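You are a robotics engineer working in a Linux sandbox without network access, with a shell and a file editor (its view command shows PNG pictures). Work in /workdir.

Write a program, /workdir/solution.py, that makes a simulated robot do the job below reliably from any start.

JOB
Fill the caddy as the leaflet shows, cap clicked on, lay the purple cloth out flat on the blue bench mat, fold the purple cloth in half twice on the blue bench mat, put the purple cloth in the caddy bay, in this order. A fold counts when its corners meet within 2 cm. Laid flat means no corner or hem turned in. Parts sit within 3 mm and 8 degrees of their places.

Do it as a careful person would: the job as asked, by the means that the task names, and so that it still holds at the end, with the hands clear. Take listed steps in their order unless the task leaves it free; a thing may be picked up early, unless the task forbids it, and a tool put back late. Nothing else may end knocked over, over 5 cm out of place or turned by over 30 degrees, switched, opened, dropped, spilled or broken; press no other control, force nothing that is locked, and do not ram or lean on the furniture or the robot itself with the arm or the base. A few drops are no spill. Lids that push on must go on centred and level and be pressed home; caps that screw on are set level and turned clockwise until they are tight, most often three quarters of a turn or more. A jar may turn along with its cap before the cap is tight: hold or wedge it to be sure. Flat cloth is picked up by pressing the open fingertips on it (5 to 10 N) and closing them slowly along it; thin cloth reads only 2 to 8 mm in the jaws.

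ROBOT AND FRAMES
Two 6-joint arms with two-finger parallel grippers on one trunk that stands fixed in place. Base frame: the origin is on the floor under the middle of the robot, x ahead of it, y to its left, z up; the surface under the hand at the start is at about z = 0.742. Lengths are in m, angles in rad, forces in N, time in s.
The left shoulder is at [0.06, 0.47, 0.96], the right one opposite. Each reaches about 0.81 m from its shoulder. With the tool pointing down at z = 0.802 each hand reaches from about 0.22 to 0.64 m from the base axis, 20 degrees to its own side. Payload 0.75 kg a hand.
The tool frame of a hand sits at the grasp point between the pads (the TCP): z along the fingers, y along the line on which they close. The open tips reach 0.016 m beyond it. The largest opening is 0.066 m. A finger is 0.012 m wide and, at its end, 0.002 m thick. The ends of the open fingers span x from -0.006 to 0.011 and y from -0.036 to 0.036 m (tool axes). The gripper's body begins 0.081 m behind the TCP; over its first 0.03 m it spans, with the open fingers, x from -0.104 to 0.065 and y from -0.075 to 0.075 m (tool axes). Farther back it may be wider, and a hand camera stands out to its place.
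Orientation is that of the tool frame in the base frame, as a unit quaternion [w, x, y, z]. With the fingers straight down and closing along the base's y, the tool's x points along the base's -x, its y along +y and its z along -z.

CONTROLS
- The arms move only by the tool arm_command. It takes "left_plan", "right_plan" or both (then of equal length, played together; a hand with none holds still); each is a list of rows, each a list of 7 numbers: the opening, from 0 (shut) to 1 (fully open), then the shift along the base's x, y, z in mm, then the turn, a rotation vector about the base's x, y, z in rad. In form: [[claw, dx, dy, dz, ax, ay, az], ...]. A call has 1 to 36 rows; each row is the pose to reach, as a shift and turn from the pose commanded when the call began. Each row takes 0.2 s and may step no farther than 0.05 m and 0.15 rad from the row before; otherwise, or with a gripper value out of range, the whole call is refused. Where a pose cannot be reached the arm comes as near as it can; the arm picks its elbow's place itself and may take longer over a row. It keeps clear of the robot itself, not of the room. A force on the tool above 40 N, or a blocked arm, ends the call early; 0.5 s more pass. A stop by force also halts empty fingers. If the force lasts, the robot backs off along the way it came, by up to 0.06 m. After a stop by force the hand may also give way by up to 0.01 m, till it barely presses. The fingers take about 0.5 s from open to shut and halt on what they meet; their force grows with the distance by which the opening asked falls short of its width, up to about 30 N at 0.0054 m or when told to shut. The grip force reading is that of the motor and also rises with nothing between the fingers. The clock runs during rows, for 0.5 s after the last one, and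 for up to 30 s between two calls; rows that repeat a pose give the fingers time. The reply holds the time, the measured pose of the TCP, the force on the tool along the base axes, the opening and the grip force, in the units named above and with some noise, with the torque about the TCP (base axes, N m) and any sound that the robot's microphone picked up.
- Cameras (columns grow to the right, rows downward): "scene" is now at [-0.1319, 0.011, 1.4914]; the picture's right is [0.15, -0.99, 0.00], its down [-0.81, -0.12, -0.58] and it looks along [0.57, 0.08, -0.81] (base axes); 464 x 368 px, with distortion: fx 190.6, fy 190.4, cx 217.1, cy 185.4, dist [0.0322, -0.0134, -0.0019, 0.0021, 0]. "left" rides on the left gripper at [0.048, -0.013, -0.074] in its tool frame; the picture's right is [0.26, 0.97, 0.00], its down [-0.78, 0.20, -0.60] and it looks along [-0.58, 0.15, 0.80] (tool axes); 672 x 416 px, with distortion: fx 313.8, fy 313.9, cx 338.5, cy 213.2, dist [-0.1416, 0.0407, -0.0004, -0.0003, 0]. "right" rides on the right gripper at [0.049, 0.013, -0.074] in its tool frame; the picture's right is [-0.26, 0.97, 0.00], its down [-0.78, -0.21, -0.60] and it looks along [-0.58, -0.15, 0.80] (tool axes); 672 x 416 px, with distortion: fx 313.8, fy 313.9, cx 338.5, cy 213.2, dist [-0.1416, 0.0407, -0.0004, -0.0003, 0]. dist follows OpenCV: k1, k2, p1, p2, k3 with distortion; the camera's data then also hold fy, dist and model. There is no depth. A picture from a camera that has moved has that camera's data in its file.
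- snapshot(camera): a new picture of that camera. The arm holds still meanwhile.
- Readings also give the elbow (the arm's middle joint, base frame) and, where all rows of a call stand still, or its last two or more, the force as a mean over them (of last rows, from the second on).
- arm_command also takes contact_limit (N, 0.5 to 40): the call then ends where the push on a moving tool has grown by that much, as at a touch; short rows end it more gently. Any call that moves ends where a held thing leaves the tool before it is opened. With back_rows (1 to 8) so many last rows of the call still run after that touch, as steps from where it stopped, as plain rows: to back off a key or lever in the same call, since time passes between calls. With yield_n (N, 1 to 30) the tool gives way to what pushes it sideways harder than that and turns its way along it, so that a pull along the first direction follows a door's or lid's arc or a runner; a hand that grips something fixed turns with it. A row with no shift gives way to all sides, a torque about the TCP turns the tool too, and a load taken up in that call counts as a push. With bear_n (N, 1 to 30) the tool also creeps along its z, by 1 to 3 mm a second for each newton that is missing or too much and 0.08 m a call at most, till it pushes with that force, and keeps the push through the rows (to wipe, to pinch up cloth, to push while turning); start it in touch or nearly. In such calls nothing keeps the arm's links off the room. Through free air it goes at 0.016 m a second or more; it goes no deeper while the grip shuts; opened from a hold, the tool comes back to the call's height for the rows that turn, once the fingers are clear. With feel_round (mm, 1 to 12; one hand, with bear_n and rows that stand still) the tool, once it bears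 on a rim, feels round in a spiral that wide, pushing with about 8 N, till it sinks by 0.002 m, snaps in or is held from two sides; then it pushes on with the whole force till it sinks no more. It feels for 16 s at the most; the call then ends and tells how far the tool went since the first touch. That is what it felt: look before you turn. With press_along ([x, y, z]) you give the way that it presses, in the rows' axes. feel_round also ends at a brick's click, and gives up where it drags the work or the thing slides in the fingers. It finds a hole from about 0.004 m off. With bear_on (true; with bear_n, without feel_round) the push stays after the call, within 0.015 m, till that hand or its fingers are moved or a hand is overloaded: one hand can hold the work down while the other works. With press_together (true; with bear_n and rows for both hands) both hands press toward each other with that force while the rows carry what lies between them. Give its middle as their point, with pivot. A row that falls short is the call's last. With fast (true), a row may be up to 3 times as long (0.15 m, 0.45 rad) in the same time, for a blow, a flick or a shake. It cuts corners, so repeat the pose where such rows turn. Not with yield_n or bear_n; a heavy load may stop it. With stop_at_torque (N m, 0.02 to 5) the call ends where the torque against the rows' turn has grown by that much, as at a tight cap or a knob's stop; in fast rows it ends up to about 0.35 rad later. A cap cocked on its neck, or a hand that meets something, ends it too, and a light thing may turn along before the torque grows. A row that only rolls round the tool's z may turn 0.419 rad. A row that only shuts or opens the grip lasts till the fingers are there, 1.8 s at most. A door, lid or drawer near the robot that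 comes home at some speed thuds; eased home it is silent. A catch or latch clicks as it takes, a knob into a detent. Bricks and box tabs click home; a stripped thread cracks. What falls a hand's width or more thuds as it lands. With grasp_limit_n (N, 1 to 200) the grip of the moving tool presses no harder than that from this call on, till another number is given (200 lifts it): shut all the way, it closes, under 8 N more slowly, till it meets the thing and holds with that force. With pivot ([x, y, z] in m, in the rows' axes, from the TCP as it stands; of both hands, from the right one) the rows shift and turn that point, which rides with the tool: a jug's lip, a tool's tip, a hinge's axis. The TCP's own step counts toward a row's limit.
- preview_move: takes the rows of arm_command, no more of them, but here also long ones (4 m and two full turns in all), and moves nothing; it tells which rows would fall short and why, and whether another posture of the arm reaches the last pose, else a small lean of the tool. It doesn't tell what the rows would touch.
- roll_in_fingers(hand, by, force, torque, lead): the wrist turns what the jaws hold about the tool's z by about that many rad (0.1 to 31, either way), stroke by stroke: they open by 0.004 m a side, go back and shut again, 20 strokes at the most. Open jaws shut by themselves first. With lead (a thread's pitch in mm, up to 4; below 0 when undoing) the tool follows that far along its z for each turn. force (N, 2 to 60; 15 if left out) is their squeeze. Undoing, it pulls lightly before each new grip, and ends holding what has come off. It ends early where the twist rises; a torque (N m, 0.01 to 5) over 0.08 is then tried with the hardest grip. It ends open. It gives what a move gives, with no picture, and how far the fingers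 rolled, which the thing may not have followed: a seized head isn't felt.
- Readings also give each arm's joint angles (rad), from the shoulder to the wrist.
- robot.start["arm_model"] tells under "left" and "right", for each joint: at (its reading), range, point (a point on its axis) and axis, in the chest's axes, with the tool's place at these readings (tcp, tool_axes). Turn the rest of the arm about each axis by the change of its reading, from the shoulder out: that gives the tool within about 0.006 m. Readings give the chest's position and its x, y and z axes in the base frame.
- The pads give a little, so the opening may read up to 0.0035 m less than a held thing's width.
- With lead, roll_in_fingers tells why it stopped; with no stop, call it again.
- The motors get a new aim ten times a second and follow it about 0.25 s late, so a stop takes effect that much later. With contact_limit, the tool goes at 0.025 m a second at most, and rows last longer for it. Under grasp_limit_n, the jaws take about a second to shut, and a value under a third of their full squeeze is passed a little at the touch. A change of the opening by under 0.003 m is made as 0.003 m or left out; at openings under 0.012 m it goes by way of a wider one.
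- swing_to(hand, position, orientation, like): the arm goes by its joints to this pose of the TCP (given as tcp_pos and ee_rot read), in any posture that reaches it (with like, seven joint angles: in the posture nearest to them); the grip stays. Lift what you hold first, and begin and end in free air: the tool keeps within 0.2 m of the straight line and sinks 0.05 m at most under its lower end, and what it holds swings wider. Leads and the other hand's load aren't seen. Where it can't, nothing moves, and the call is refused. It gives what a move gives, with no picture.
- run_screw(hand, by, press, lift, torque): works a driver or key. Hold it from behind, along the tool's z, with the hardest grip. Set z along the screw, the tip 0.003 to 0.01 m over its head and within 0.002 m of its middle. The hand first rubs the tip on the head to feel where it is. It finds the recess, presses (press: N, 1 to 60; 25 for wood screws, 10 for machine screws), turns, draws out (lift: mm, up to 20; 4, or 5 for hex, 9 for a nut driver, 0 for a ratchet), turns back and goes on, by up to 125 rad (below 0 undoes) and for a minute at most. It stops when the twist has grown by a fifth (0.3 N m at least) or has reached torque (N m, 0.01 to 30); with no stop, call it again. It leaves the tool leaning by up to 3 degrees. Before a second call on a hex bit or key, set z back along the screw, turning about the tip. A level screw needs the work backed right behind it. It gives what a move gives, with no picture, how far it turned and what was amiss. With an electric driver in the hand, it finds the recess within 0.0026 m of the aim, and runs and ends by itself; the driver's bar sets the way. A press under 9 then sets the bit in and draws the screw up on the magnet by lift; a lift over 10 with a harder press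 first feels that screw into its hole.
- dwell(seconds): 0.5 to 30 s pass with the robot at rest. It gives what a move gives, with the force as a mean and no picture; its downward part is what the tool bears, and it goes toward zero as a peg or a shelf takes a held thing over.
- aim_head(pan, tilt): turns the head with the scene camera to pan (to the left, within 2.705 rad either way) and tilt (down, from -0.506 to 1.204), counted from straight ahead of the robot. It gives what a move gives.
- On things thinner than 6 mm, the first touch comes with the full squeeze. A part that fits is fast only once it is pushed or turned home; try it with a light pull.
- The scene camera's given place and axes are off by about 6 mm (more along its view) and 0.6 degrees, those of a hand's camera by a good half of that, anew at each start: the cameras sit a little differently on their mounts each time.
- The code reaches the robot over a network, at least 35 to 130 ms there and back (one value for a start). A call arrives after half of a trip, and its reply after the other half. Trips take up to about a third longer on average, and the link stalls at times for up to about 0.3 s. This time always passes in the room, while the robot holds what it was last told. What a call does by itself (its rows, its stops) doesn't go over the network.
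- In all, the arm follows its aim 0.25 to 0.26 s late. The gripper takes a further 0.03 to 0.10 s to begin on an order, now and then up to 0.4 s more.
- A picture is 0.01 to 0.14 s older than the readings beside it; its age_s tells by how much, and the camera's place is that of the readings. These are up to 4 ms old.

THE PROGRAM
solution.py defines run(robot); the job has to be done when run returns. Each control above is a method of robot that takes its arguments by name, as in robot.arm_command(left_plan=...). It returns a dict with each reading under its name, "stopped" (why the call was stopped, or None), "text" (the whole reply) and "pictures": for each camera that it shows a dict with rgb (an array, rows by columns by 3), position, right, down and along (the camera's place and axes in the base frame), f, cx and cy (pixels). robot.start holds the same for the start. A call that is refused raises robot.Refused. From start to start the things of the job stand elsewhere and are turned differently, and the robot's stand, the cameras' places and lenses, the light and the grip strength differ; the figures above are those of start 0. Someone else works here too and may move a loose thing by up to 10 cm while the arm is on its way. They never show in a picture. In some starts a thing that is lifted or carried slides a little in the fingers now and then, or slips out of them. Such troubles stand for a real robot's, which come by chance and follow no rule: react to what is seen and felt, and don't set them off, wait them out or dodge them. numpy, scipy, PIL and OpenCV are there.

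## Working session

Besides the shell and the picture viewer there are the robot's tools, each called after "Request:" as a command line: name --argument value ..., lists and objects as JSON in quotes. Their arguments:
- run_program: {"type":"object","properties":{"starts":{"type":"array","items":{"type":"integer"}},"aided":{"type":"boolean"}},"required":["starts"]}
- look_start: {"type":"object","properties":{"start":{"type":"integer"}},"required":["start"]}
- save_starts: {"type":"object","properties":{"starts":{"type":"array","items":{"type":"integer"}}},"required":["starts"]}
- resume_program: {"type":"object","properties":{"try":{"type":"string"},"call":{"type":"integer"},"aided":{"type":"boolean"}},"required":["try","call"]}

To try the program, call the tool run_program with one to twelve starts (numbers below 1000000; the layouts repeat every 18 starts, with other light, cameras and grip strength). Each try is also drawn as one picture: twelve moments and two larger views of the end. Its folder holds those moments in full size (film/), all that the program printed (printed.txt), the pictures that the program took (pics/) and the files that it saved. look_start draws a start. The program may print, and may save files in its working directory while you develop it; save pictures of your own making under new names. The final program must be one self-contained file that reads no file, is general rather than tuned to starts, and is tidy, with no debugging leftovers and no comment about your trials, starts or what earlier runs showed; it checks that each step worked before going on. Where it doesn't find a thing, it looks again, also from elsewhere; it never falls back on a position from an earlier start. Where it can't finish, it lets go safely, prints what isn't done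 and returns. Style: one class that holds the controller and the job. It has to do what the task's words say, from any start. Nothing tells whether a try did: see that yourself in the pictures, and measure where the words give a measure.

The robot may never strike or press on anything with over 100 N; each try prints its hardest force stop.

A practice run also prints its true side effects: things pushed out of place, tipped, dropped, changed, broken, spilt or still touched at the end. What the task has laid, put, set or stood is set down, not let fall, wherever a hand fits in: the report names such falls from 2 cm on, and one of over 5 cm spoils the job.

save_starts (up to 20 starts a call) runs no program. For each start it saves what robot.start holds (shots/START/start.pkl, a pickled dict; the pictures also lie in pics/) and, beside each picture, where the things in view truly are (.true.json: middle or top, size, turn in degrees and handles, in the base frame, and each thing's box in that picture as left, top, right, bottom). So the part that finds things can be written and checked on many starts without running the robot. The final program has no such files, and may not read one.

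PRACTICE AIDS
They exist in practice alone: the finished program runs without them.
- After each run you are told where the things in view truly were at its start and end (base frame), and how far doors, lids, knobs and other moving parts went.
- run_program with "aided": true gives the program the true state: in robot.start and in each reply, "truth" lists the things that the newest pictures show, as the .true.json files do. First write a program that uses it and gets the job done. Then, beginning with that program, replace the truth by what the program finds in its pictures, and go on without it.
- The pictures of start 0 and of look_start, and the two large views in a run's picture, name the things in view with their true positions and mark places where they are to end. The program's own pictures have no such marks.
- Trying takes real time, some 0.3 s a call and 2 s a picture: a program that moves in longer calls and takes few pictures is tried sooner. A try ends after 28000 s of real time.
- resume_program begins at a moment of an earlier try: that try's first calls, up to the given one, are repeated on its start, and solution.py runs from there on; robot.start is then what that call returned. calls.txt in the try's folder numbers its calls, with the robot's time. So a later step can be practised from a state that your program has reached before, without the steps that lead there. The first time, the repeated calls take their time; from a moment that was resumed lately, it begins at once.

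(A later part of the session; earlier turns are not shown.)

```bash
cd /workdir; cat src/60_cloth.py src/70_spread.py
```

```text
    # ------------------------------------------------------------ seeing the cloth

    def survey_left(self):
        """Learn how the left arm truly stands."""
        mat = self.landmark("mat")
        sights = [(carry(mat, (-0.22, 0.3, 0)), (-0.6, -0.3)), (carry(mat, (-0.02, 0.3, 0)), (0.3, 0.6)),
                  (carry(mat, (-0.15, -0.05, 0)), (0.2, 0.5)), (self.landmark("caddy")[:3, 3], (-0.4, 0, 0.4))]
        self.park("right")
        self.calibrate("left", [self.viewpoint("left", ring(point, 0.1), swings) for point, swings in sights])

    def viewpoint(self, side, points, swings):
        """The pose from which the hand's camera sees most of these points on the bench, and steeply."""
        arm, points = self.arms[side], np.c_[points, np.full(len(points), BENCH)]
        lens = self.make_view(side, arm.first_picture)
        clear = cv2.erode(finger_mask(lens, arm.mount, OPENING, 4), np.ones((21, 21), np.uint8), borderValue=0)
        centre, options = (points.min(0) + points.max(0)) / 2, []
        for swing, lean, rise, height in product(swings, np.arange(-0.3, 0.85, 0.1), (0.1, 0.3), (0.27, 0.33, 0.39)):
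            camera = tool_pose((0, 0, 0), self.heading(side, centre) + swing, lean) @ arm.mount
            ray = camera[:3, :3] @ (0, -rise, 1)
            camera = frame(centre + ray * height / ray[2], camera[:3, :3])
            past_trunk = points[:, 0] + (camera[0, 3] - points[:, 0]) * (TRUNK_TOP - BENCH) / height > TRUNK_FRONT + 0.015
            shown = sample(clear, project(lens, points, camera)) * past_trunk
            options.append((shown.mean() - 0.4 * np.linalg.norm(ray[:2] / ray[2]), camera @ np.linalg.inv(arm.mount)))
        obstacles = self.obstacles(arm=OTHER[side])
        for _, pose in sorted(options, key=lambda option: -option[0]):
            if self.reaches(side, pose) and self.clearance(obstacles, hand_points(OPENING), [pose]) > 0.025:
                return pose
        raise Trouble("there is no way to look at the cloth")

    def view_cloth(self, side, centre):
        """Take pictures of the cloth from above until its whole outline is seen."""
        views, wanted = [], ring(centre, 0.16)
        self.park(OTHER[side])
        for swings in ((-0.7, -0.4), (0.4, 0.7), *[np.arange(-1.2, 1.3, 0.4)] * 2):
            self.travel(side, self.viewpoint(side, wanted, swings), grip=1.0)
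            views.append(self.look(side))
            outline = cloth_outline(views)
            if outline is None or (len(views) > 1 and outline.seen.mean() > 0.99):
                break
            unseen = outline.points[~outline.seen]
            wanted = np.vstack([outline.points[::8 if len(views) == 1 else 40], unseen, unseen + 0.03 * unit(unseen - outline.centre)])
        seen_cloth(self, views, outline)
        return outline

    def find_cloth(self):
        """The cloth's outline: looked for where it was last, then with the head, then all over the bench."""
        for place in (self.cloth, None, (0.35, 0.0), (0.4, 0.3), (0.4, -0.3)):
            if place is None:
                for side in SIDES:
                    self.park(side)
                glimpse = cloth_outline([self.snapshot("scene")], cell=0.003)
                place = glimpse and glimpse.centre
            outline = None if place is None else self.view_cloth("left" if place[1] > -0.12 else "right", np.array(place))
            if outline:
                self.cloth = outline.centre
                return outline
        raise Trouble("the cloth is nowhere to be seen")

    def close_up(self, side, place, reach=0.12):
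        """The cloth's outline round a place, from close by and as the arm's readings place it."""
        view = self.look(side)
        view.pose = self.tool(side) @ self.arms[side].mount
        outline = cloth_outline([view], place - reach, place + reach, 0.001)
        if outline is None or np.linalg.norm(outline.points[outline.seen] - place, axis=1).min(initial=1) > 0.025:
            raise Trouble("the cloth is not where it was")
        return outline

    def edge_near(self, side, place):
        """The point of the cloth's edge that is nearest to a place."""
        outline = self.close_up(side, place)
        points = outline.points[outline.seen]
        return points[np.argmin(np.linalg.norm(points - place, axis=1))]

    # ------------------------------------------------------------ handling the cloth

    def tips(self, side):
        return carry(self.tool(side), TIP)

    def touches(self, side, place, heading, stroke=(0, 0), gap=PINCH, flips=(0, 1)):
        """The ways to set the fingertips on a place, closing across a heading, and draw them along; the handiest first."""
        obstacles, points, found = self.obstacles(), hand_points(gap), []
        for flip, lean in product(flips, np.arange(-0.6, 0.65, 0.1)):
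            pose = hold_pose(above(place, 0.002), heading, flip, lean)
            way = [shifted(pose, lift) for lift in (UP * 0.07, UP * 0.004, (*stroke, 0.004), (*stroke, 0.07))]
            room = self.clearance(obstacles, points, way, 0.035) if self.reaches(side, *way) else 0
            if room > 0.003:
                cost = abs(lean - 0.1 * (-1) ** flip) + 0.15 * abs(posture(self.arms[side], pose)[5]) + 2 * ramp(room, 0.011, 0.003)
                found.append(SimpleNamespace(pose=pose, place=place, heading=heading, flip=flip, lean=lean, cost=cost))
        return sorted(found, key=lambda touch: touch.cost)

    def holds(self, side, point, heading, aim, count=40):
        """The ways to hold cloth at a point, first those where the fingers slant most nearly by a level vector."""
        obstacles, points, found = self.obstacles(), hand_points(0.01), []
        wanted = np.arcsin([bearing(heading)[:2] @ aim, cross(bearing(heading), aim)])
        for cost, lean, tilt in sorted((np.abs(slant - wanted) @ (1, 1.5), *slant)
                                       for slant in product(np.arange(-0.7, 0.75, 0.1), repeat=2)):
            pose = hold_pose(point, heading, self.arms[side].flip, lean, tilt)
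            if self.reaches(side, pose) and self.clearance(obstacles, points, [shifted(pose, UP * 0.01)]) > 0.012:
                found.append(SimpleNamespace(pose=pose, cost=cost))
                if len(found) == count:
                    break
        return found

    @staticmethod
    def handiest(options):
        """The handiest of each hand's ways that leave room between the hands."""
        points = hand_points(PINCH)
        points = points[bulk(points)]
        for ways in sorted(product(*options.values()), key=lambda ways: sum(way.cost for way in ways)):
            hands = [carry(way.pose, points) for way in ways]
            if len(hands) == 1 or cKDTree(hands[0]).query(hands[1], distance_upper_bound=HAND_ROOM)[0].min() > HAND_ROOM:
                return dict(zip(options, ways))
        raise Trouble("the hands cannot get there")

    def between_hands(self, centre, height, yaw, half, lead=0.0):
        """The ways to hold cloth taut along a yaw, from left to right, with the fingers slanting to its left by lead."""
        along = bearing(yaw)[:2]
        return {side: self.holds(side, above(centre - sign * half * along, height), yaw + (sign < 0) * np.pi,
                                 0.15 * sign * along + lead * leftward(along)) for side, sign in zip(SIDES, (1, -1))}

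    def plan(self, stations):
        """Each hand's path through stations, from the ways to be at each."""
        stations = [self.handiest(options) for options in stations]
        return {side: [station[side].pose for station in stations] for side in stations[0]}

    def bring(self, paths, step=0.015):
        """Carry the cloth along paths and check that the fingers still hold it."""
        if not self.move(paths, step) or min(self.gap(side) for side in paths) < 0.0008:
            raise Trouble("the cloth was not carried all the way")

    def hover(self, side, touch, gap=PINCH):
        self.arms[side].flip = touch.flip
        self.travel(side, shifted(touch.pose, UP * 0.06), grip=gap / OPENING)

    def bear(self, changes, grips=None, force=6):
        """Keep the fingertips pressed down through rows of shifts and turns about them."""
        commands = {}
        for side, rows in changes.items():
            arm = self.arms[side]
            tips = chain(arm, arm.command)[0] @ frame(TIP)
            commands[side] = [joint_angles(arm, nudge(tips, row) @ frame(-TIP), arm.command)[0] for row in rows]
        return self.send(commands, grips, bear_n=force, press_along=[0, 0, -1])

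    def press(self, poses, force=6):
        """Set the fingertips down and press them on the cloth, each pair as level as its pose asks."""
        self.move({side: [shifted(pose, UP * 0.008)] for side, pose in poses.items()}, step=0.015)
        if max(np.linalg.norm((self.tool(side) - pose)[:3, 3]) for side, pose in poses.items()) > 0.025:
            raise Trouble("the fingers did not get down to the cloth")
        self.bear({side: np.zeros((6, 6)) for side in poses}, force=force)
        for _ in range(3):
            errors = {side: self.tool(side)[2, 1] - pose[2, 1] for side, pose in poses.items() if self.gap(side) > 0.02}
            turns = {side: np.cross(UP, self.tool(side)[:3, 1]) * (error + 0.004 * np.sign(error))
                     for side, error in errors.items() if abs(error) > 0.007}
            if turns:
                self.bear({side: [np.r_[0, 0, 0, change]] * 3 for side, change in turns.items()}, force=force)

    def lift(self, sides, height=0.07):
        self.move({side: [shifted(self.tool(side), UP * height)] for side in sides}, step=0.015)

    def pinch(self, poses, force=6):
        """Press the open fingertips on the cloth, close them slowly along it and lift it a little."""
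        self.press(poses, force)
        for _ in range(4):
            gaps = {side: self.gap(side) for side in poses}
            count = int(max(gaps.values()) / 0.0045) + 1
            grips = {side: np.r_[np.linspace(gap / OPENING, 0, count + 1)[1:], 0] for side, gap in gaps.items()}
            if self.bear({side: np.zeros((count + 1, 6)) for side in poses}, grips, force):
                break
        self.lift(poses, 0.03)
        print('    pinched',[self.gap(side) for side in poses])
        if min(self.gap(side) for side in poses) < 0.001:
            raise Trouble("the pinch took no cloth")

    def scoop(self, side, touch, inward, force=7):
        """Pin all layers with one fingertip and sweep their edge up against it with the other, from the bare mat."""
        inward = np.r_[inward, 0]
        tilt = 0.06 * np.sign(cross(bearing(touch.heading), inward))
        self.press({side: hold_pose(above(touch.place, 0.003), touch.heading, touch.flip, touch.lean, tilt)}, force)

        def pin():
            return self.tips(side) @ inward + self.gap(side) / 2
        anchor, lead = pin(), 0.010
        for _ in range(12):
            gap = self.gap(side)
            gaps = gap - np.array([0, 0.5, 1, 1]) * (0.007 if gap > 0.019 else gap)
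            done = self.bear({side: np.outer(lead + (gap - gaps) / 2, np.r_[inward, 0, 0, 0])}, {side: gaps / OPENING}, force)
            slip = anchor - pin()
            lead = slip * (1.2 if slip > 0 else 0.7) + 0.010 * (not done)
            if done and gaps[-1] == 0:
                break
        self.go(side, shifted(self.tool(side), UP * 0.025 + inward * 0.008), step=0.015)
        print('    pinched scoop',self.gap(side))
        if self.gap(side) < 0.001:
            raise Trouble("the scoop took no cloth")

    def release(self, sides, opening=0.45):
        self.send({side: [self.arms[side].command] * 4 for side in sides}, dict.fromkeys(sides, np.arange(1, 5) / 4 * opening))

    def put_down(self):
        """Lower any cloth that the hands hold, let go of it and rise."""
        holding = [side for side in SIDES if 0.0008 < self.gap(side) < 0.016]
        if holding:
            self.move({side: [shifted(self.tool(side), UP * min(BENCH + 0.035 - self.tips(side)[2], 0))] for side in holding},
                      step=0.02, contact_limit=15)
            self.release(holding)
        low = [side for side in SIDES if self.tips(side)[2] < BENCH + 0.06]
        if low:
            self.lift(low)

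    # ------------------------------------------------------------ laying the cloth flat

    def sheet_place(self):
        """Where the middle of the flat cloth's near hem belongs."""
        x, y = self.belief[self.slots["mat"]][:2]
        return np.array([x - MAT_HALF[0] + 0.004, np.clip(0, y + 0.09, y + 0.175)])

    def lay_flat(self):
        """Work the cloth until it lies flat on the mat; return its corners."""
        for attempt in range(1, 9):
            outline = self.find_cloth()
            corners = quadrangle(outline)
            if outline.area>0.9*CLOTH**2 and lies_flat(outline, corners) and outside(self.landmark("mat"), MAT_HALF, corners).max() < 0.006:
                return corners
            try:
                self.smooth_out(outline) or (attempt % 7 and self.hang_out(outline)) or self.drag_out(outline)
            except Trouble as trouble:
                print('TROUBLE',trouble)
                self.put_down()
        raise Trouble("the cloth does not lie flat on the mat")

    def freshness(self, corner):
        """Less for a corner each time that taking it has left it where it was."""
        return 0.4 ** sum(np.linalg.norm(corner.point - point) < 0.012 for point in self.spent)

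    def corner_touches(self, side, corner, hem, bite, flips=(0, 1)):
        """The ways to take a corner with the fingers closing along one of its hems, their middle a bite from the other."""
        along = corner.hems[hem]
        across = leftward(along) * np.sign(cross(along, corner.inward))
        return self.touches(side, corner.point + bite * along + 0.012 * across, heading_of(across), flips=flips)

    def aim_at_corner(self, side, touch, corner, hem, bite):
        """Go over a corner and correct the touch by a close look."""
        self.spent.append(corner.point)
        self.hover(side, touch)
        for seen in cloth_corners(self.close_up(side, corner.point)):
            if np.linalg.norm(seen.point - corner.point) < 0.022 and seen.inward @ corner.inward > 0.85:
                return min(self.corner_touches(side, seen, hem, bite, [touch.flip]), default=touch,
                           key=lambda other: abs(other.lean - touch.lean))
        return touch

    def drag_out(self, outline):
        """Pinch a corner and drag the cloth by it to where both hands reach, which draws its hems straight."""
        side, sign, hem = ("left", 1, 1) if outline.centre[1] > -0.1 else ("right", -1, 0)
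        goal, bite = np.array([0.29, -0.06 * sign]), PINCH / 2 + 0.008

        def promise(corner):
            leading = unit(corner.point - outline.centre) @ unit(goal - outline.centre)
            shadow = np.roll(outline.shadow, 12 - corner.index)[:25].mean()
            return self.freshness(corner) * (0.1 + corner.score) * np.exp(2 * leading - 3 * shadow)
        for corner in sorted(cloth_corners(outline), key=promise, reverse=True):
            for touch in self.corner_touches(side, corner, hem, bite)[:1]:
                self.park(OTHER[side])
                report(self,'DRAG',[corner])
                self.pinch({side: self.aim_at_corner(side, touch, corner, hem, bite).pose})
                heading = touch.heading + np.clip((1.1 * sign - touch.heading + np.pi) % (2 * np.pi) - np.pi, -1, 1)
                end = self.handiest({side: self.touches(side, goal, heading, flips=[touch.flip])})[side].pose
                detour = [shifted(end, (0.06, 0.26 * sign, 0.25))] * int(np.linalg.norm(corner.point - goal) < 0.12)
                self.bring({side: [shifted(self.tool(side), UP * 0.015), *detour, shifted(end, UP * 0.025)]}, 0.02)
                self.cloth = goal + (0.06, 0.14 * sign)
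                self.unpinch(side, end, 0.03 * bearing(heading - sign * np.pi / 2))
                return True
        raise Trouble("no corner of the cloth can be reached")

    def unpinch(self, side, pose, shift):
        """Set pinched cloth down and open the fingers along it as they shift, so that the ridge lies flat again."""
        shares = np.linspace(0.1, 1, 10)
        self.press({side: pose}, 3)
        self.bear({side: np.outer(shares, np.r_[shift, 0, 0, 0])}, {side: shares * PINCH / OPENING}, 3)
        self.lift([side])

    def hang_out(self, outline):
        """Take both ends of a hem, let the cloth hang and lay it down away from the robot; False if no hem can be taken."""
        spread = outline.area > 0.65 * CLOTH ** 2

        def promise(hem):
            return hem.score * np.prod([self.freshness(end) for end in hem.ends]) * (1 - 0.6 * spread * hem.along[1])
        bite = PINCH / 2 + (-OVERHANG if spread else 0.008)
        for hem in sorted((hem for hem in cloth_hems(outline) if promise(hem) > 0.1), key=promise, reverse=True):
            ends = dict(zip(SIDES, (0, 1) if hem.along @ (0.3, -1) > 0 else (1, 0)))
            try:
                touches = self.handiest({side: self.corner_touches(side, hem.ends[end], 1 - end, bite, [0]) for side, end in ends.items()})
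            except Trouble:
                continue
            report(self,f'HANG {promise(hem):.2f}',hem.ends)
            for side in SIDES[::-1]:
                touches[side] = self.aim_at_corner(side, touches[side], hem.ends[ends[side]], 1 - ends[side], bite)
            paths = self.laying_paths(touches["left"].place, touches["right"].place, CLOTH - bite, 0.01 if ends["right"] else -0.03)
            if spread:
                for side, end in ends.items():
                    self.scoop(side, touches[side], hem.ends[end].hems[1 - end])
            else:
                self.pinch({side: touch.pose for side, touch in touches.items()})
            self.bring(paths, 0.02)
            self.cloth = paths["left"][-1][0, 3] - CLOTH / 2, self.sheet_place()[1]
            self.release(SIDES)
            self.lift(SIDES)
            return True
        return False

    def laying_paths(self, left, right, drop, room):
        """Paths that lift a hem from two places and lay the cloth out, ahead of its place as far as the leaflet leaves room."""
        yaw, ahead = (heading_of(right - left) + 1.5 * np.pi) % (2 * np.pi) - 1.5 * np.pi, np.array([1.0, 0.0])
        centre, start, half = (left + right) / 2, np.linalg.norm(right - left) / 2, CLOTH / 2 - 0.011
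        for spare in np.arange(0.08 if self.sheet_place()[0] < 0.24 else 0.04, 0, -0.01):
            near = self.sheet_place() + spare * ahead
            end = self.between_hands(near + (drop - 0.01) * ahead, 0.028, -np.pi / 2, half, 0.55)
            hem = near + np.outer((-0.5, 0, 0.5), (0, CLOTH)) + CLOTH * ahead
            if all(ways and ways[0].cost < 0.7 for ways in end.values()) and self.from_leaflet(hem).min() > room:
                break
        lifting = [self.between_hands(centre + share * (near + 0.11 * ahead - centre), 0.08 + 0.11 * share,
                                      yaw - share * (yaw + np.pi / 2), start + share * (0.125 - start)) for share in (0.2, 0.6, 1)]
        laying = [self.between_hands(near + along * ahead, height, -np.pi / 2, half, lead)
                  for along, height, lead in ((0, drop + 0.003, 0), (-0.01, drop - 0.022, 0), (drop - 0.05, 0.065, 0.55))]
        print('ACT spare',round(spare,2))
        return self.plan([*lifting, *laying, end])

    def from_leaflet(self, places):
        """How far places lie from the leaflet's foot."""
        return outside(self.leaflet @ frame((LEAFLET_FOOT / 2, 0, 0)), (LEAFLET_FOOT / 2, LEAFLET_HALF), places)

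    def smooth_out(self, outline):
        """Draw a nearly flat cloth by near corners too close to be taken, which unrolls its far hem; False if it cannot help."""
        place = self.sheet_place()
        for hem in cloth_hems(outline):
            corners = np.array([end.point for end in hem.ends])
            if (outline.area > 0.65 * CLOTH ** 2 and hem.along[1] < -0.95 and hem.score > 0.4
                    and corners[:, 0].min() < 0.235 and corners[:, 0].mean() > place[0] + 0.015):
                goals = place + np.outer((1, -1), (0, hem.length / 2 + 0.004))
                strokes = dict(zip(SIDES, np.clip(goals - corners, (-0.1, -0.02), (0, 0.02))))
                touches = self.handiest({side: self.touches(side, corner + (0.025, inset), 0.0, strokes[side], 0.0)
                                         for side, corner, inset in zip(SIDES, corners, (-0.015, 0.015))})
                report(self,f'SMOOTH {strokes}',hem.ends)
                for side in SIDES:
                    self.hover(side, touches[side], 0.0)
                self.press({side: touch.pose for side, touch in touches.items()}, 5)
                self.bear({side: np.outer(np.linspace(0, 1, 16)[1:], np.r_[stroke, np.zeros(4)]) for side, stroke in strokes.items()}, force=5)
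                self.lift(SIDES)
                self.cloth = place + (0.15, 0)
                return True
        return False
```

```bash
cd /workdir; cat src/80_fold.py dev/cl.py dev/e40.py dev/mk.sh src/30_cloth_vision.py; cat dev/acts.sh
```

```text
    # ------------------------------------------------------------ folding

    def folding_place(self):
        """Where the cloth folded once suits both hands best: the near end of its open hem, and that hem's direction."""
        angle, x, y = (grid.ravel() for grid in np.meshgrid(
            np.arange(0.1, 1.3, 0.05), np.arange(0.2, 0.4, 0.005), np.arange(-0.2, 0.2, 0.005)))
        along, across = np.c_[np.sin(angle), np.cos(angle)], np.c_[np.cos(angle), -np.sin(angle)]

        def spot(far, wide):
            return np.c_[x, y] + (far * along + wide * across) * CLOTH / 2

        def reach(side, far, wide):
            return np.linalg.norm(spot(far, wide) - self.arms[side].points[0][:2], axis=1)
        margins = [x - 0.218, 0.585 - reach("left", 0.1, 0.1), 0.69 - reach("left", 1.9, 0.95),
                   0.725 - reach("right", 1.85, 0.95), 0.67 - reach("right", 1.5, 0.85),
                   self.from_leaflet(spot(2, 1)) - 0.005, self.from_leaflet(spot(2.4, 0.5)),
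                   np.linalg.norm(spot(0, 1.5) - self.parts["bottle"][:2, 3], axis=1) - 0.09]
        for far in (0, 1, 2):
            margins += [0.012 - outside(self.landmark("mat"), MAT_HALF, spot(far, wide)) for wide in (0, 1)]
            margins += [outside(self.landmark("caddy"), CADDY_HALF, spot(far / 2, 1)) - 0.025]
        best = np.argmin(np.exp(-np.array(margins) / 0.008).sum(0) + 0.5 * (angle - 0.9) ** 2)
        return spot(0, 0)[best], along[best]

    def fold_once(self, corners, near, along):
        """Lift the sheet by the middles of its side hems and lay it down doubled; the right hand keeps its hold."""
        middles = dict(zip(SIDES, (corners[[0, 3]] + corners[[1, 2]]) / 2))
        inward = {side: unit(middles[OTHER[side]] - middles[side]) for side in SIDES}
        touches = self.handiest({side: self.touches(side, middles[side] + 0.014 * inward[side], heading_of(inward[side]), flips=[0])
                                 for side in SIDES})
        for side in SIDES:
            self.hover(side, touches[side])
            shift = (self.edge_near(side, middles[side]) - middles[side]) @ inward[side] * inward[side]
            touches[side].pose = shifted(touches[side].pose, (*shift, 0))
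        half = np.linalg.norm(carry(touches["left"].pose, TIP) - carry(touches["right"].pose, TIP)) / 2
        across, centre, yaw, end_yaw = -leftward(along), corners.mean(0), heading_of(inward["left"]), heading_of(-along)
        end = near + CLOTH / 2 * along + (CLOTH / 2 - 0.012) * across
        stations = [self.between_hands(centre + share * (end - 0.16 * across - centre), 0.16, yaw + share * (end_yaw - yaw), half)
                    for share in np.linspace(0, 1, 4)]
        stations += [self.between_hands(end - back * across, height, end_yaw, half, lead)
                     for back, height, lead in ((0.14, 0.125, 0), (0.04, 0.04, -0.3), (0, 0.018, -0.3))]
        paths = self.plan(stations)
        self.pinch({side: touch.pose for side, touch in touches.items()})
        self.bring(paths)
        self.cloth = near + CLOTH / 2 * (along + across / 2)
        self.release(["left"])
        self.lift(["left"])

    def open_corner(self, outline, place, along, across):
        """The outermost corner of the layers near a place, whose hems run from it in these two directions."""
        points = outline.points[outline.seen & (np.linalg.norm(outline.points - place, axis=1) < 0.045)]
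        if len(points) < 12:
            raise Trouble("a corner of the folded cloth is not in its place")
        return sum(direction * np.percentile(points @ direction, 8) for direction in (along, across))

    def fold_again(self, near, along):
        """Carry the near end of the doubled cloth over to its far end: its crease in the right hand, its corners in the left."""
        across, inset, crease = -leftward(along), 0.016, self.tips("right")
        views, bite = [], SCOOP / 2 - OVERHANG
        for corner in (near + CLOTH * along, near):
            self.travel("left", self.viewpoint("left", ring(corner, 0.06), np.arange(-1.2, 1.3, 0.4)), grip=1.0)
            views.append(self.look("left"))
        outline = cloth_outline(views)
        if outline is None:
            raise Trouble("the folded cloth is not to be seen")
        near, far = self.open_corner(outline, near, along, across), self.open_corner(outline, near + CLOTH * along, -along, across)
        length, along = np.linalg.norm(far - near), unit(far - near)
        across, heading = -leftward(along), heading_of(along)
        mism(self,f'half {length:.3f} {(crease[:2]-near)@across:.3f}')
        ways = self.handiest({
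            "left": self.touches("left", near + inset * across + bite * along, heading - np.pi / 2, SCOOP / 2 * along, SCOOP),
            "right": self.holds("right", crease, heading, 0.2 * along - 0.5 * across, 80)})
        self.bring({"right": [ways["right"].pose]})
        self.hover("left", ways["left"], SCOOP)
        near = self.open_corner(self.close_up("left", near), near, along, across)
        ways["left"].place = near + inset * across + bite * along
        self.scoop("left", ways["left"], along)
        start = self.tips("left")[:2]

        def over(*steps):
            ends = far + inset * across - 0.028 * along, crease[:2] + along * ((far - crease[:2]) @ along - 0.025)
            return self.plan([{
                "left": self.holds("left", above(start + share * (ends[0] - start), height), heading - np.pi / 2,
                                   0.2 * across - 0.64 * max(2 * share - 1, -0.2) * along),
                "right": self.holds("right", above(crease[:2] + share * (ends[1] - crease[:2]), height + 0.006),
                                    heading - np.pi * min(share + 0.04, 1), -0.45 * across)} for share, height in steps])
        self.bring(over((0.12, 0.05), (0.3, 0.085), (0.5, 0.10)))
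        try:
            far = self.open_corner(self.close_up("left", far), far, -along, across)
        except Trouble:
            print('ACT far corner unseen')
        self.bring(over((0.7, 0.08), (0.9, 0.04), (1, 0.018)))
        self.cloth = far + CLOTH / 4 * (across - along)
        self.release(SIDES, 0.4)
        self.go("right", shifted(self.tool("right"), UP * 0.03 - 0.05 * self.tool("right")[:3, 2]), step=0.015)
        self.move(self.plan([{"left": self.holds("left", above(far + inset * across + beyond * along, height), heading - np.pi / 2,
                                                 0.1 * across - trail * along)}
                             for beyond, height, trail in ((-0.012, 0.018, 0.35), (0.022, 0.014, 0.1), (0.025, 0.07, 0.1))]), step=0.01)
        return far, along
def truec(job):
    return np.array(job.robot.truth['purple cloth']['own_corners'])
def seen_cloth(job,views,o):
    r=job.robot; t=r.truth.get('purple cloth',{})
    print('VIEWS',','.join(map(str,[k for k,x in enumerate(r.log) if x[0]=='snapshot'][-len(views):])),'area',o and round(o.area/CLOTH**2,2),'true',t.get('lies_open'),'seen',o and round(o.seen.mean(),2))
def report(job,what,cs):
    if 'purple cloth' not in job.robot.truth: return print('ACT',what)
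    C=truec(job)[:,:2]; print('ACT',what,[(int(np.argmin(np.linalg.norm(C-c.point,axis=1))),round(np.linalg.norm(C-c.point,axis=1).min()*1000)) for c in cs])
def mism(job,label=''):
    if 'purple cloth' not in job.robot.truth: return
    C=truec(job); D=sorted(round(float(np.linalg.norm(C[i]-C[j])*1000)) for i in range(4) for j in range(i)); print('MISMATCH',label,D,'z',((C[:,2]-BENCH)*1000).round().astype(int).tolist())
def uv(job,u,v,o): print('   uv',[(round((c[:2]-o)@u*1000),round((c[:2]-o)@v*1000),round((c[2]-BENCH)*1000)) for c in truec(job)])
def folds(job,r,S):
    near,along=job.folding_place(); job.fold_once(S,near,along); far,along=job.fold_again(near,along)
    o=job.view_cloth('left',job.cloth); mism(job,'packet'); uv(job,along,-leftward(along),far)
def main(r):
    job=CaddyJob(r); r.job=job
    job.survey(); job.survey_left()
    S=job.lay_flat(); print('DONE flat',((S-truec(job)[np.argmin(np.linalg.norm(S[:,None]-truec(job)[:,:2],axis=2),1),:2])*1000).round().astype(int).tolist())
    folds(job,r,S)
#!/bin/sh
cd /workdir; cat src/*.py dev/rec.py dev/cl.py dev/$1.py > solution.py; python3 -m py_compile solution.py && echo built


def cloth_outline(views, low=(0.08, -0.6), high=(0.76, 0.7), cell=0.0015):
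    """The cloth's outline on the bench, anticlockwise in even steps, and where the pictures confirm it."""
    grid = ground_grid(low, high, cell, BENCH + 0.002)
    cloth, bare = 0.0, 0.0
    for view in views:
        pixels = project(view, grid)
        weight = sample(view.clear, pixels) * (0.3 / np.linalg.norm(grid - view.pose[:3, 3], axis=-1)) ** 3
        purple = sample(view.maps["purple"], pixels)
        cloth = cloth + weight * purple
        bare = bare + weight * (1 - purple) * sample(np.maximum(view.maps["mat"], view.maps["light"]), pixels)
    mask = (cloth > 1.2 * bare + 0.01).astype(np.uint8)
    contours = cv2.findContours(cv2.morphologyEx(mask, cv2.MORPH_OPEN, np.ones((3, 3), np.uint8)),
                                cv2.RETR_EXTERNAL, cv2.CHAIN_APPROX_NONE)[0]
    contour = max(contours, key=cv2.contourArea, default=None)
    if contour is None or cv2.contourArea(contour) * cell ** 2 < 0.001:
        return None
    points = gaussian_filter1d(contour[:, 0, ::-1] * cell + low, 1.0, axis=0, mode="wrap")
    lengths = np.r_[0, np.cumsum(np.linalg.norm(np.roll(points, -1, 0) - points, axis=1))]
    points = np.transpose([np.interp(np.arange(0, lengths[-1], STITCH), lengths[:-1], values, period=lengths[-1])
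                           for values in points.T])
    along = unit(np.roll(points, -2, 0) - np.roll(points, 2, 0))
    outward = np.c_[along[:, 1], -along[:, 0]]
    seen = sample(bare.astype(np.float32), ((points + 0.005 * outward - low) / cell)[:, ::-1]) > 0.01
    return SimpleNamespace(points=points + cell / 2 * outward, seen=seen, shadow=shadow_beside(views, points, outward),
                           area=cv2.contourArea(contour) * cell ** 2,
                           centre=np.argwhere(cv2.drawContours(0 * mask, [contour], 0, 1, -1)).mean(0) * cell + low)


def shadow_beside(views, points, outward):
    """How much darker the bench is just outside an outline: little by a thin hem, more by a thick fold."""
    probes = points[:, None] + outward[:, None] * np.array([0.005, 0.008, 0.021, 0.026])[:, None]
    pixels = [project(view, np.dstack([probes, np.full(probes.shape[:2], BENCH)])) for view in views]
    shown = np.array([sample(view.clear, at).min(1) > 0.99 for view, at in zip(views, pixels)])
    drops = np.array([np.log(sample(view.rgb, at).sum(-1) + 20) @ (-0.5, -0.5, 0.5, 0.5) for view, at in zip(views, pixels)])
    return np.sum(np.clip(drops, -0.1, 0.4) * shown, 0) / np.maximum(shown.sum(0), 1)


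def cloth_corners(outline):
    """The points of an outline that may be corners, best first, each with its hems' directions and straight lengths."""
    points, count = outline.points, len(outline.points)
    ahead, behind = unit(np.roll(points, -6, 0) - points), unit(np.roll(points, 6, 0) - points)
    bend = np.pi - np.arctan2(cross(ahead, behind), np.sum(ahead * behind, 1)) % (2 * np.pi)
    corners = []
    for index in np.flatnonzero((bend > 0.8) & (bend == maximum_filter1d(bend, 11, mode="wrap"))):
        hems, runs, anchors = [], [], []
        for way in (1, -1):
            stretch = points[(index + way * np.arange(2, count // 2)) % count]
            seen = np.cumprod(outline.seen[(index + way * np.arange(2, count // 2)) % count])
            run = 6
            while run < seen.sum() and np.abs(cross(stretch[:run] - stretch[0], unit(stretch[run] - stretch[0]))).max() < 0.0025:
                run += 1
            near = stretch[:min(run - 1, 20)]
            direction = np.linalg.svd(near - near.mean(0))[2][0]
            hems.append(direction * np.sign(direction @ (near[-1] - near[0])))
            runs.append((run + 2) * STITCH * seen[5])
            anchors.append(near.mean(0))
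        angle = np.arctan2(cross(*hems), hems[0] @ hems[1])
        if not 0.35 < angle < 2.3:
            continue
        point = anchors[0] + hems[0] * cross(anchors[1] - anchors[0], hems[1]) / cross(*hems)
        blunt = np.linalg.norm(point - points[index])
        score = (np.exp(-((angle - np.pi / 2) / 0.3) ** 2 / 2) * ramp(blunt, 0.012, 0.003)
                 * np.prod(0.3 + 0.7 * ramp(np.array(runs), 0.015, 0.06)))
        corners.append(SimpleNamespace(point=point if blunt < 0.005 else points[index], index=index, hems=np.array(hems),
                                       runs=np.array(runs), angle=angle, score=score, inward=unit(hems[0] + hems[1])))
    return sorted(corners, key=lambda corner: -corner.score)

def cloth_hems(outline):
    """Pairs of corners, anticlockwise, that may be the ends of one hem, best first."""
    hems, count = [], len(outline.points)
    for first, second in permutations(cloth_corners(outline), 2):
        stretch = (first.index + np.arange((second.index - first.index) % count)) % count
        length, along = np.linalg.norm(second.point - first.point), unit(second.point - first.point)
        bow = np.abs(cross(outline.points[stretch] - first.point, along)).max()
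        score = ((first.score * second.score) ** 0.25 * ramp(length, 0.15, 0.27) * ramp(length, 0.33, 0.3)
                 * ramp(bow, 0.11, 0.03) * np.exp(-10 * max(outline.shadow[stretch].mean(), 0)))
        hems.append(SimpleNamespace(ends=(first, second), length=length, along=along, bow=bow, score=score))
    return sorted(hems, key=lambda hem: -hem.score)


def quadrangle(outline):
    """The corners of the four straight sides that fit an outline best, anticlockwise from the far left one."""
    yaw = np.radians((cv2.minAreaRect(outline.points.astype(np.float32))[2] + 45) % 90 - 45)
    tips = np.argmax(outline.points @ bearing(yaw + np.pi / 4 + np.arange(4) * np.pi / 2)[:, :2].T, 0)
    lines = []
    for start, end in zip(tips, np.roll(tips, -1)):
        side = np.roll(outline.points, -start, 0)[:(end - start) % len(outline.points) + 1]
        lines.append(cv2.fitLine(side.astype(np.float32), cv2.DIST_L1, 0, 1e-5, 1e-4).reshape(2, 2).astype(float))
    return np.array([anchor + along * cross(last_anchor - anchor, last) / (cross(along, last) + 1e-9)
                     for (along, anchor), (last, last_anchor) in zip(lines, np.roll(lines, 1, 0))])


def lies_flat(outline, corners):
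    """Whether an outline is the cloth's full square, with no corner or hem turned in."""
    sides = np.linalg.norm(corners - np.roll(corners, 1, 0), axis=1)
    blunt = cKDTree(outline.points).query(corners)[0]
    print('FLAT?',(sides*1000).round(),(blunt*1000).round(1))
    return outline.area > 0.96 * CLOTH ** 2 and outline.seen.mean() > 0.9 and sides.min() > CLOTH - 0.009 and blunt.max() < 0.0065

#!/bin/sh
# acts.sh RUN START [head]
grep -E '^(CAL|   uv|VIEWS|ACT|TROUBLE|MISMATCH|FLAT|DONE|    pinched|    travel)|stopped|short' /workdir/runs/$(printf %03d $1)_start$2/log.txt | sed -E 's/np.float64//g; s/array//g; s/^VIEWS /V/; s/ area / a/; s/ true / t/; s/ seen 1.0//; s/^ACT //; s/ +pinched/p/; s/^ *(#[0-9]+).* w=[0-9.]+ /\1 /; s/TROUBLE /T:/' | sed -E "s#SMOOTH .*#SMOOTH#; s#stopped in row . .(left|right) hand.: the held.*#HL#; s#\. # #g" | cut -c1-${4:-70} | head -${3:-99} | tr '\n' '|' | sed 's/|V/\nV/g'; echo
```

Request:
run_program --starts '[37,38,41,47]' --aided true

```text
start 37: the program ran to its end; ended at 314 s after 129 calls; force stops 0; side effects: none; picture: runs/066_start37/film.png
truly, at the start (base frame, m): screen cleaner bottle middle [0.648, -0.327, 0.791], turned -80.0 degrees; swab tube middle [0.531, -0.343, 0.784], turned -100.0 degrees; dust brush middle [0.499, -0.453, 0.793], turned -108.0 degrees; spray cap middle [0.611, -0.434, 0.756], turned 99.0 degrees; purple cloth middle [0.441, 0.315, 0.755], its own corners [[0.45, 0.382, 0.748], [0.411, 0.316, 0.741], [0.44, 0.197, 0.741], [0.53, 0.372, 0.741]], 24% lying open; blue bench mat top [0.455, -0.15, 0.742], turned -90.0 degrees; caddy bay top [0.301, -0.335, 0.746], turned -90.0 degrees; cleaning caddy middle [0.335, -0.335, 0.757], turned -90.0 degrees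; leaflet middle [0.69, -0.021, 0.875], turned -98.0 degrees; slim battery middle [0.53, -0.665, 0.756], turned -90.0 degrees
truly, at the end (base frame, m): screen cleaner bottle middle [0.648, -0.327, 0.791], turned -80.0 degrees; swab tube middle [0.531, -0.343, 0.784], turned -100.0 degrees; dust brush middle [0.499, -0.453, 0.793], turned -108.0 degrees; spray cap middle [0.611, -0.434, 0.756], turned 99.0 degrees; purple cloth middle [0.458, 0.042, 0.747], its own corners [[0.486, 0.12, 0.743], [0.45, 0.13, 0.754], [0.476, 0.14, 0.758], [0.467, 0.141, 0.743]], 26% lying open; blue bench mat top [0.455, -0.15, 0.742], turned -90.0 degrees; caddy bay top [0.301, -0.335, 0.746], turned -90.0 degrees; cleaning caddy middle [0.335, -0.335, 0.757], turned -90.0 degrees; back cover middle [0.385, -0.755, 0.748], turned -95.0 degrees; slim battery middle [0.53, -0.665, 0.756], turned -90.0 degrees; leaflet middle [0.69, -0.021, 0.875], turned -98.0 degrees; main board middle [0.53, -0.755, 0.756], turned -90.0 degrees; board rest middle [0.53, -0.755, 0.747], turned -90.0 degrees

start 38: the program ran to its end; ended at 444 s after 191 calls; force stops 0; side effects: none; picture: runs/066_start38/film.png
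truly, at the start (base frame, m): screen cleaner bottle middle [0.666, -0.368, 0.791], turned 75.0 degrees; swab tube middle [0.611, -0.436, 0.784], turned -158.0 degrees; dust brush middle [0.513, -0.465, 0.793], turned -114.0 degrees; spray cap middle [0.558, -0.4, 0.756], turned -14.0 degrees; purple cloth middle [0.383, 0.35, 0.755], its own corners [[0.433, 0.406, 0.746], [0.349, 0.379, 0.741], [0.28, 0.267, 0.741], [0.486, 0.322, 0.741]], 26% lying open; blue bench mat top [0.455, -0.15, 0.742], turned -90.0 degrees; caddy bay top [0.301, -0.335, 0.746], turned -90.0 degrees; cleaning caddy middle [0.335, -0.335, 0.757], turned -90.0 degrees; leaflet middle [0.657, -0.084, 0.875], turned -105.0 degrees; slim battery middle [0.53, -0.665, 0.756], turned -90.0 degrees; back cover middle [0.385, -0.755, 0.748], turned -95.0 degrees
truly, at the end (base frame, m): swab tube middle [0.611, -0.436, 0.784], turned -158.0 degrees; dust brush middle [0.513, -0.465, 0.793], turned -114.0 degrees; spray cap middle [0.558, -0.4, 0.756], turned -14.0 degrees; purple cloth middle [0.424, 0.0, 0.746], its own corners [[0.287, 0.146, 0.743], [0.288, -0.146, 0.743], [0.549, -0.138, 0.752], [0.539, 0.147, 0.743]], 88% lying open; blue bench mat top [0.455, -0.15, 0.742], turned -90.0 degrees; caddy bay top [0.301, -0.335, 0.746], turned -90.0 degrees; leaflet middle [0.661, -0.084, 0.875], turned -104.0 degrees; cleaning caddy middle [0.335, -0.335, 0.757], turned -90.0 degrees
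<run_path>.Trouble: the cloth does not lie flat on the mat

start 41: the program ran to its end; ended at 473 s after 216 calls; force stops 0; side effects: none; picture: runs/066_start41/film.png
truly, at the start (base frame, m): screen cleaner bottle middle [0.647, -0.424, 0.791], turned -117.0 degrees; swab tube middle [0.618, -0.549, 0.784], turned -84.0 degrees; dust brush middle [0.651, -0.476, 0.793], turned -113.0 degrees; spray cap middle [0.559, -0.263, 0.756], turned 166.0 degrees; purple cloth middle [0.451, 0.186, 0.754], its own corners [[0.46, 0.247, 0.744], [0.408, 0.181, 0.741], [0.442, 0.055, 0.743], [0.541, 0.257, 0.741]], 29% lying open; blue bench mat top [0.555, -0.25, 0.742], turned -90.0 degrees; caddy bay top [0.401, -0.435, 0.746], turned -90.0 degrees; cleaning caddy middle [0.435, -0.435, 0.757], turned -90.0 degrees
truly, at the end (base frame, m): screen cleaner bottle middle [0.647, -0.424, 0.791], turned -117.0 degrees; dust brush middle [0.651, -0.476, 0.793], turned -113.0 degrees; purple cloth middle [0.426, -0.079, 0.75], its own corners [[0.433, 0.064, 0.759], [0.585, -0.169, 0.75], [0.357, -0.229, 0.743], [0.284, -0.052, 0.743]], 65% lying open; caddy bay top [0.401, -0.435, 0.746], turned -90.0 degrees; cleaning caddy middle [0.435, -0.435, 0.757], turned -90.0 degrees; red scrap tray middle [0.48, 0.47, 0.754], turned -90.0 degrees
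<run_path>.Trouble: the cloth does not lie flat on the mat

start 47: the program ran to its end; ended at 471 s after 198 calls; force stops 0; side effects: none; picture: runs/066_start47/film.png
truly, at the start (base frame, m): screen cleaner bottle middle [0.661, -0.244, 0.791], turned 107.0 degrees; swab tube middle [0.62, -0.195, 0.784], turned 104.0 degrees; dust brush middle [0.663, -0.35, 0.793], turned -111.0 degrees; spray cap middle [0.616, -0.41, 0.756], turned -122.0 degrees; purple cloth middle [0.493, 0.431, 0.755], its own corners [[0.548, 0.484, 0.748], [0.465, 0.466, 0.741], [0.384, 0.352, 0.741], [0.604, 0.406, 0.741]], 30% lying open; blue bench mat top [0.555, -0.1, 0.742], turned -90.0 degrees; caddy bay top [0.401, -0.285, 0.746], turned -90.0 degrees; back cover middle [0.485, -0.705, 0.748], turned -95.0 degrees; phone frame middle [0.485, -0.805, 0.745], turned -86.0 degrees; main board middle [0.63, -0.705, 0.756], turned -90.0 degrees; charging board middle [0.63, -0.795, 0.756], turned -90.0 degrees; board rest middle [0.63, -0.705, 0.747], turned -90.0 degrees
truly, at the end (base frame, m): screen cleaner bottle middle [0.661, -0.244, 0.791], turned 107.0 degrees; swab tube middle [0.62, -0.195, 0.784], turned 104.0 degrees; dust brush middle [0.663, -0.35, 0.793], turned -111.0 degrees; purple cloth middle [0.436, -0.043, 0.749], its own corners [[0.291, -0.062, 0.743], [0.36, -0.142, 0.743], [0.58, -0.133, 0.745], [0.415, 0.085, 0.753]], 52% lying open; blue bench mat top [0.555, -0.1, 0.742], turned -90.0 degrees; caddy bay top [0.401, -0.285, 0.746], turned -90.0 degrees; cleaning caddy middle [0.435, -0.285, 0.757], turned -90.0 degrees; leaflet middle [0.821, -0.093, 0.875], turned -91.0 degrees
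<run_path>.Trouble: the cloth does not lie flat on the mat
```

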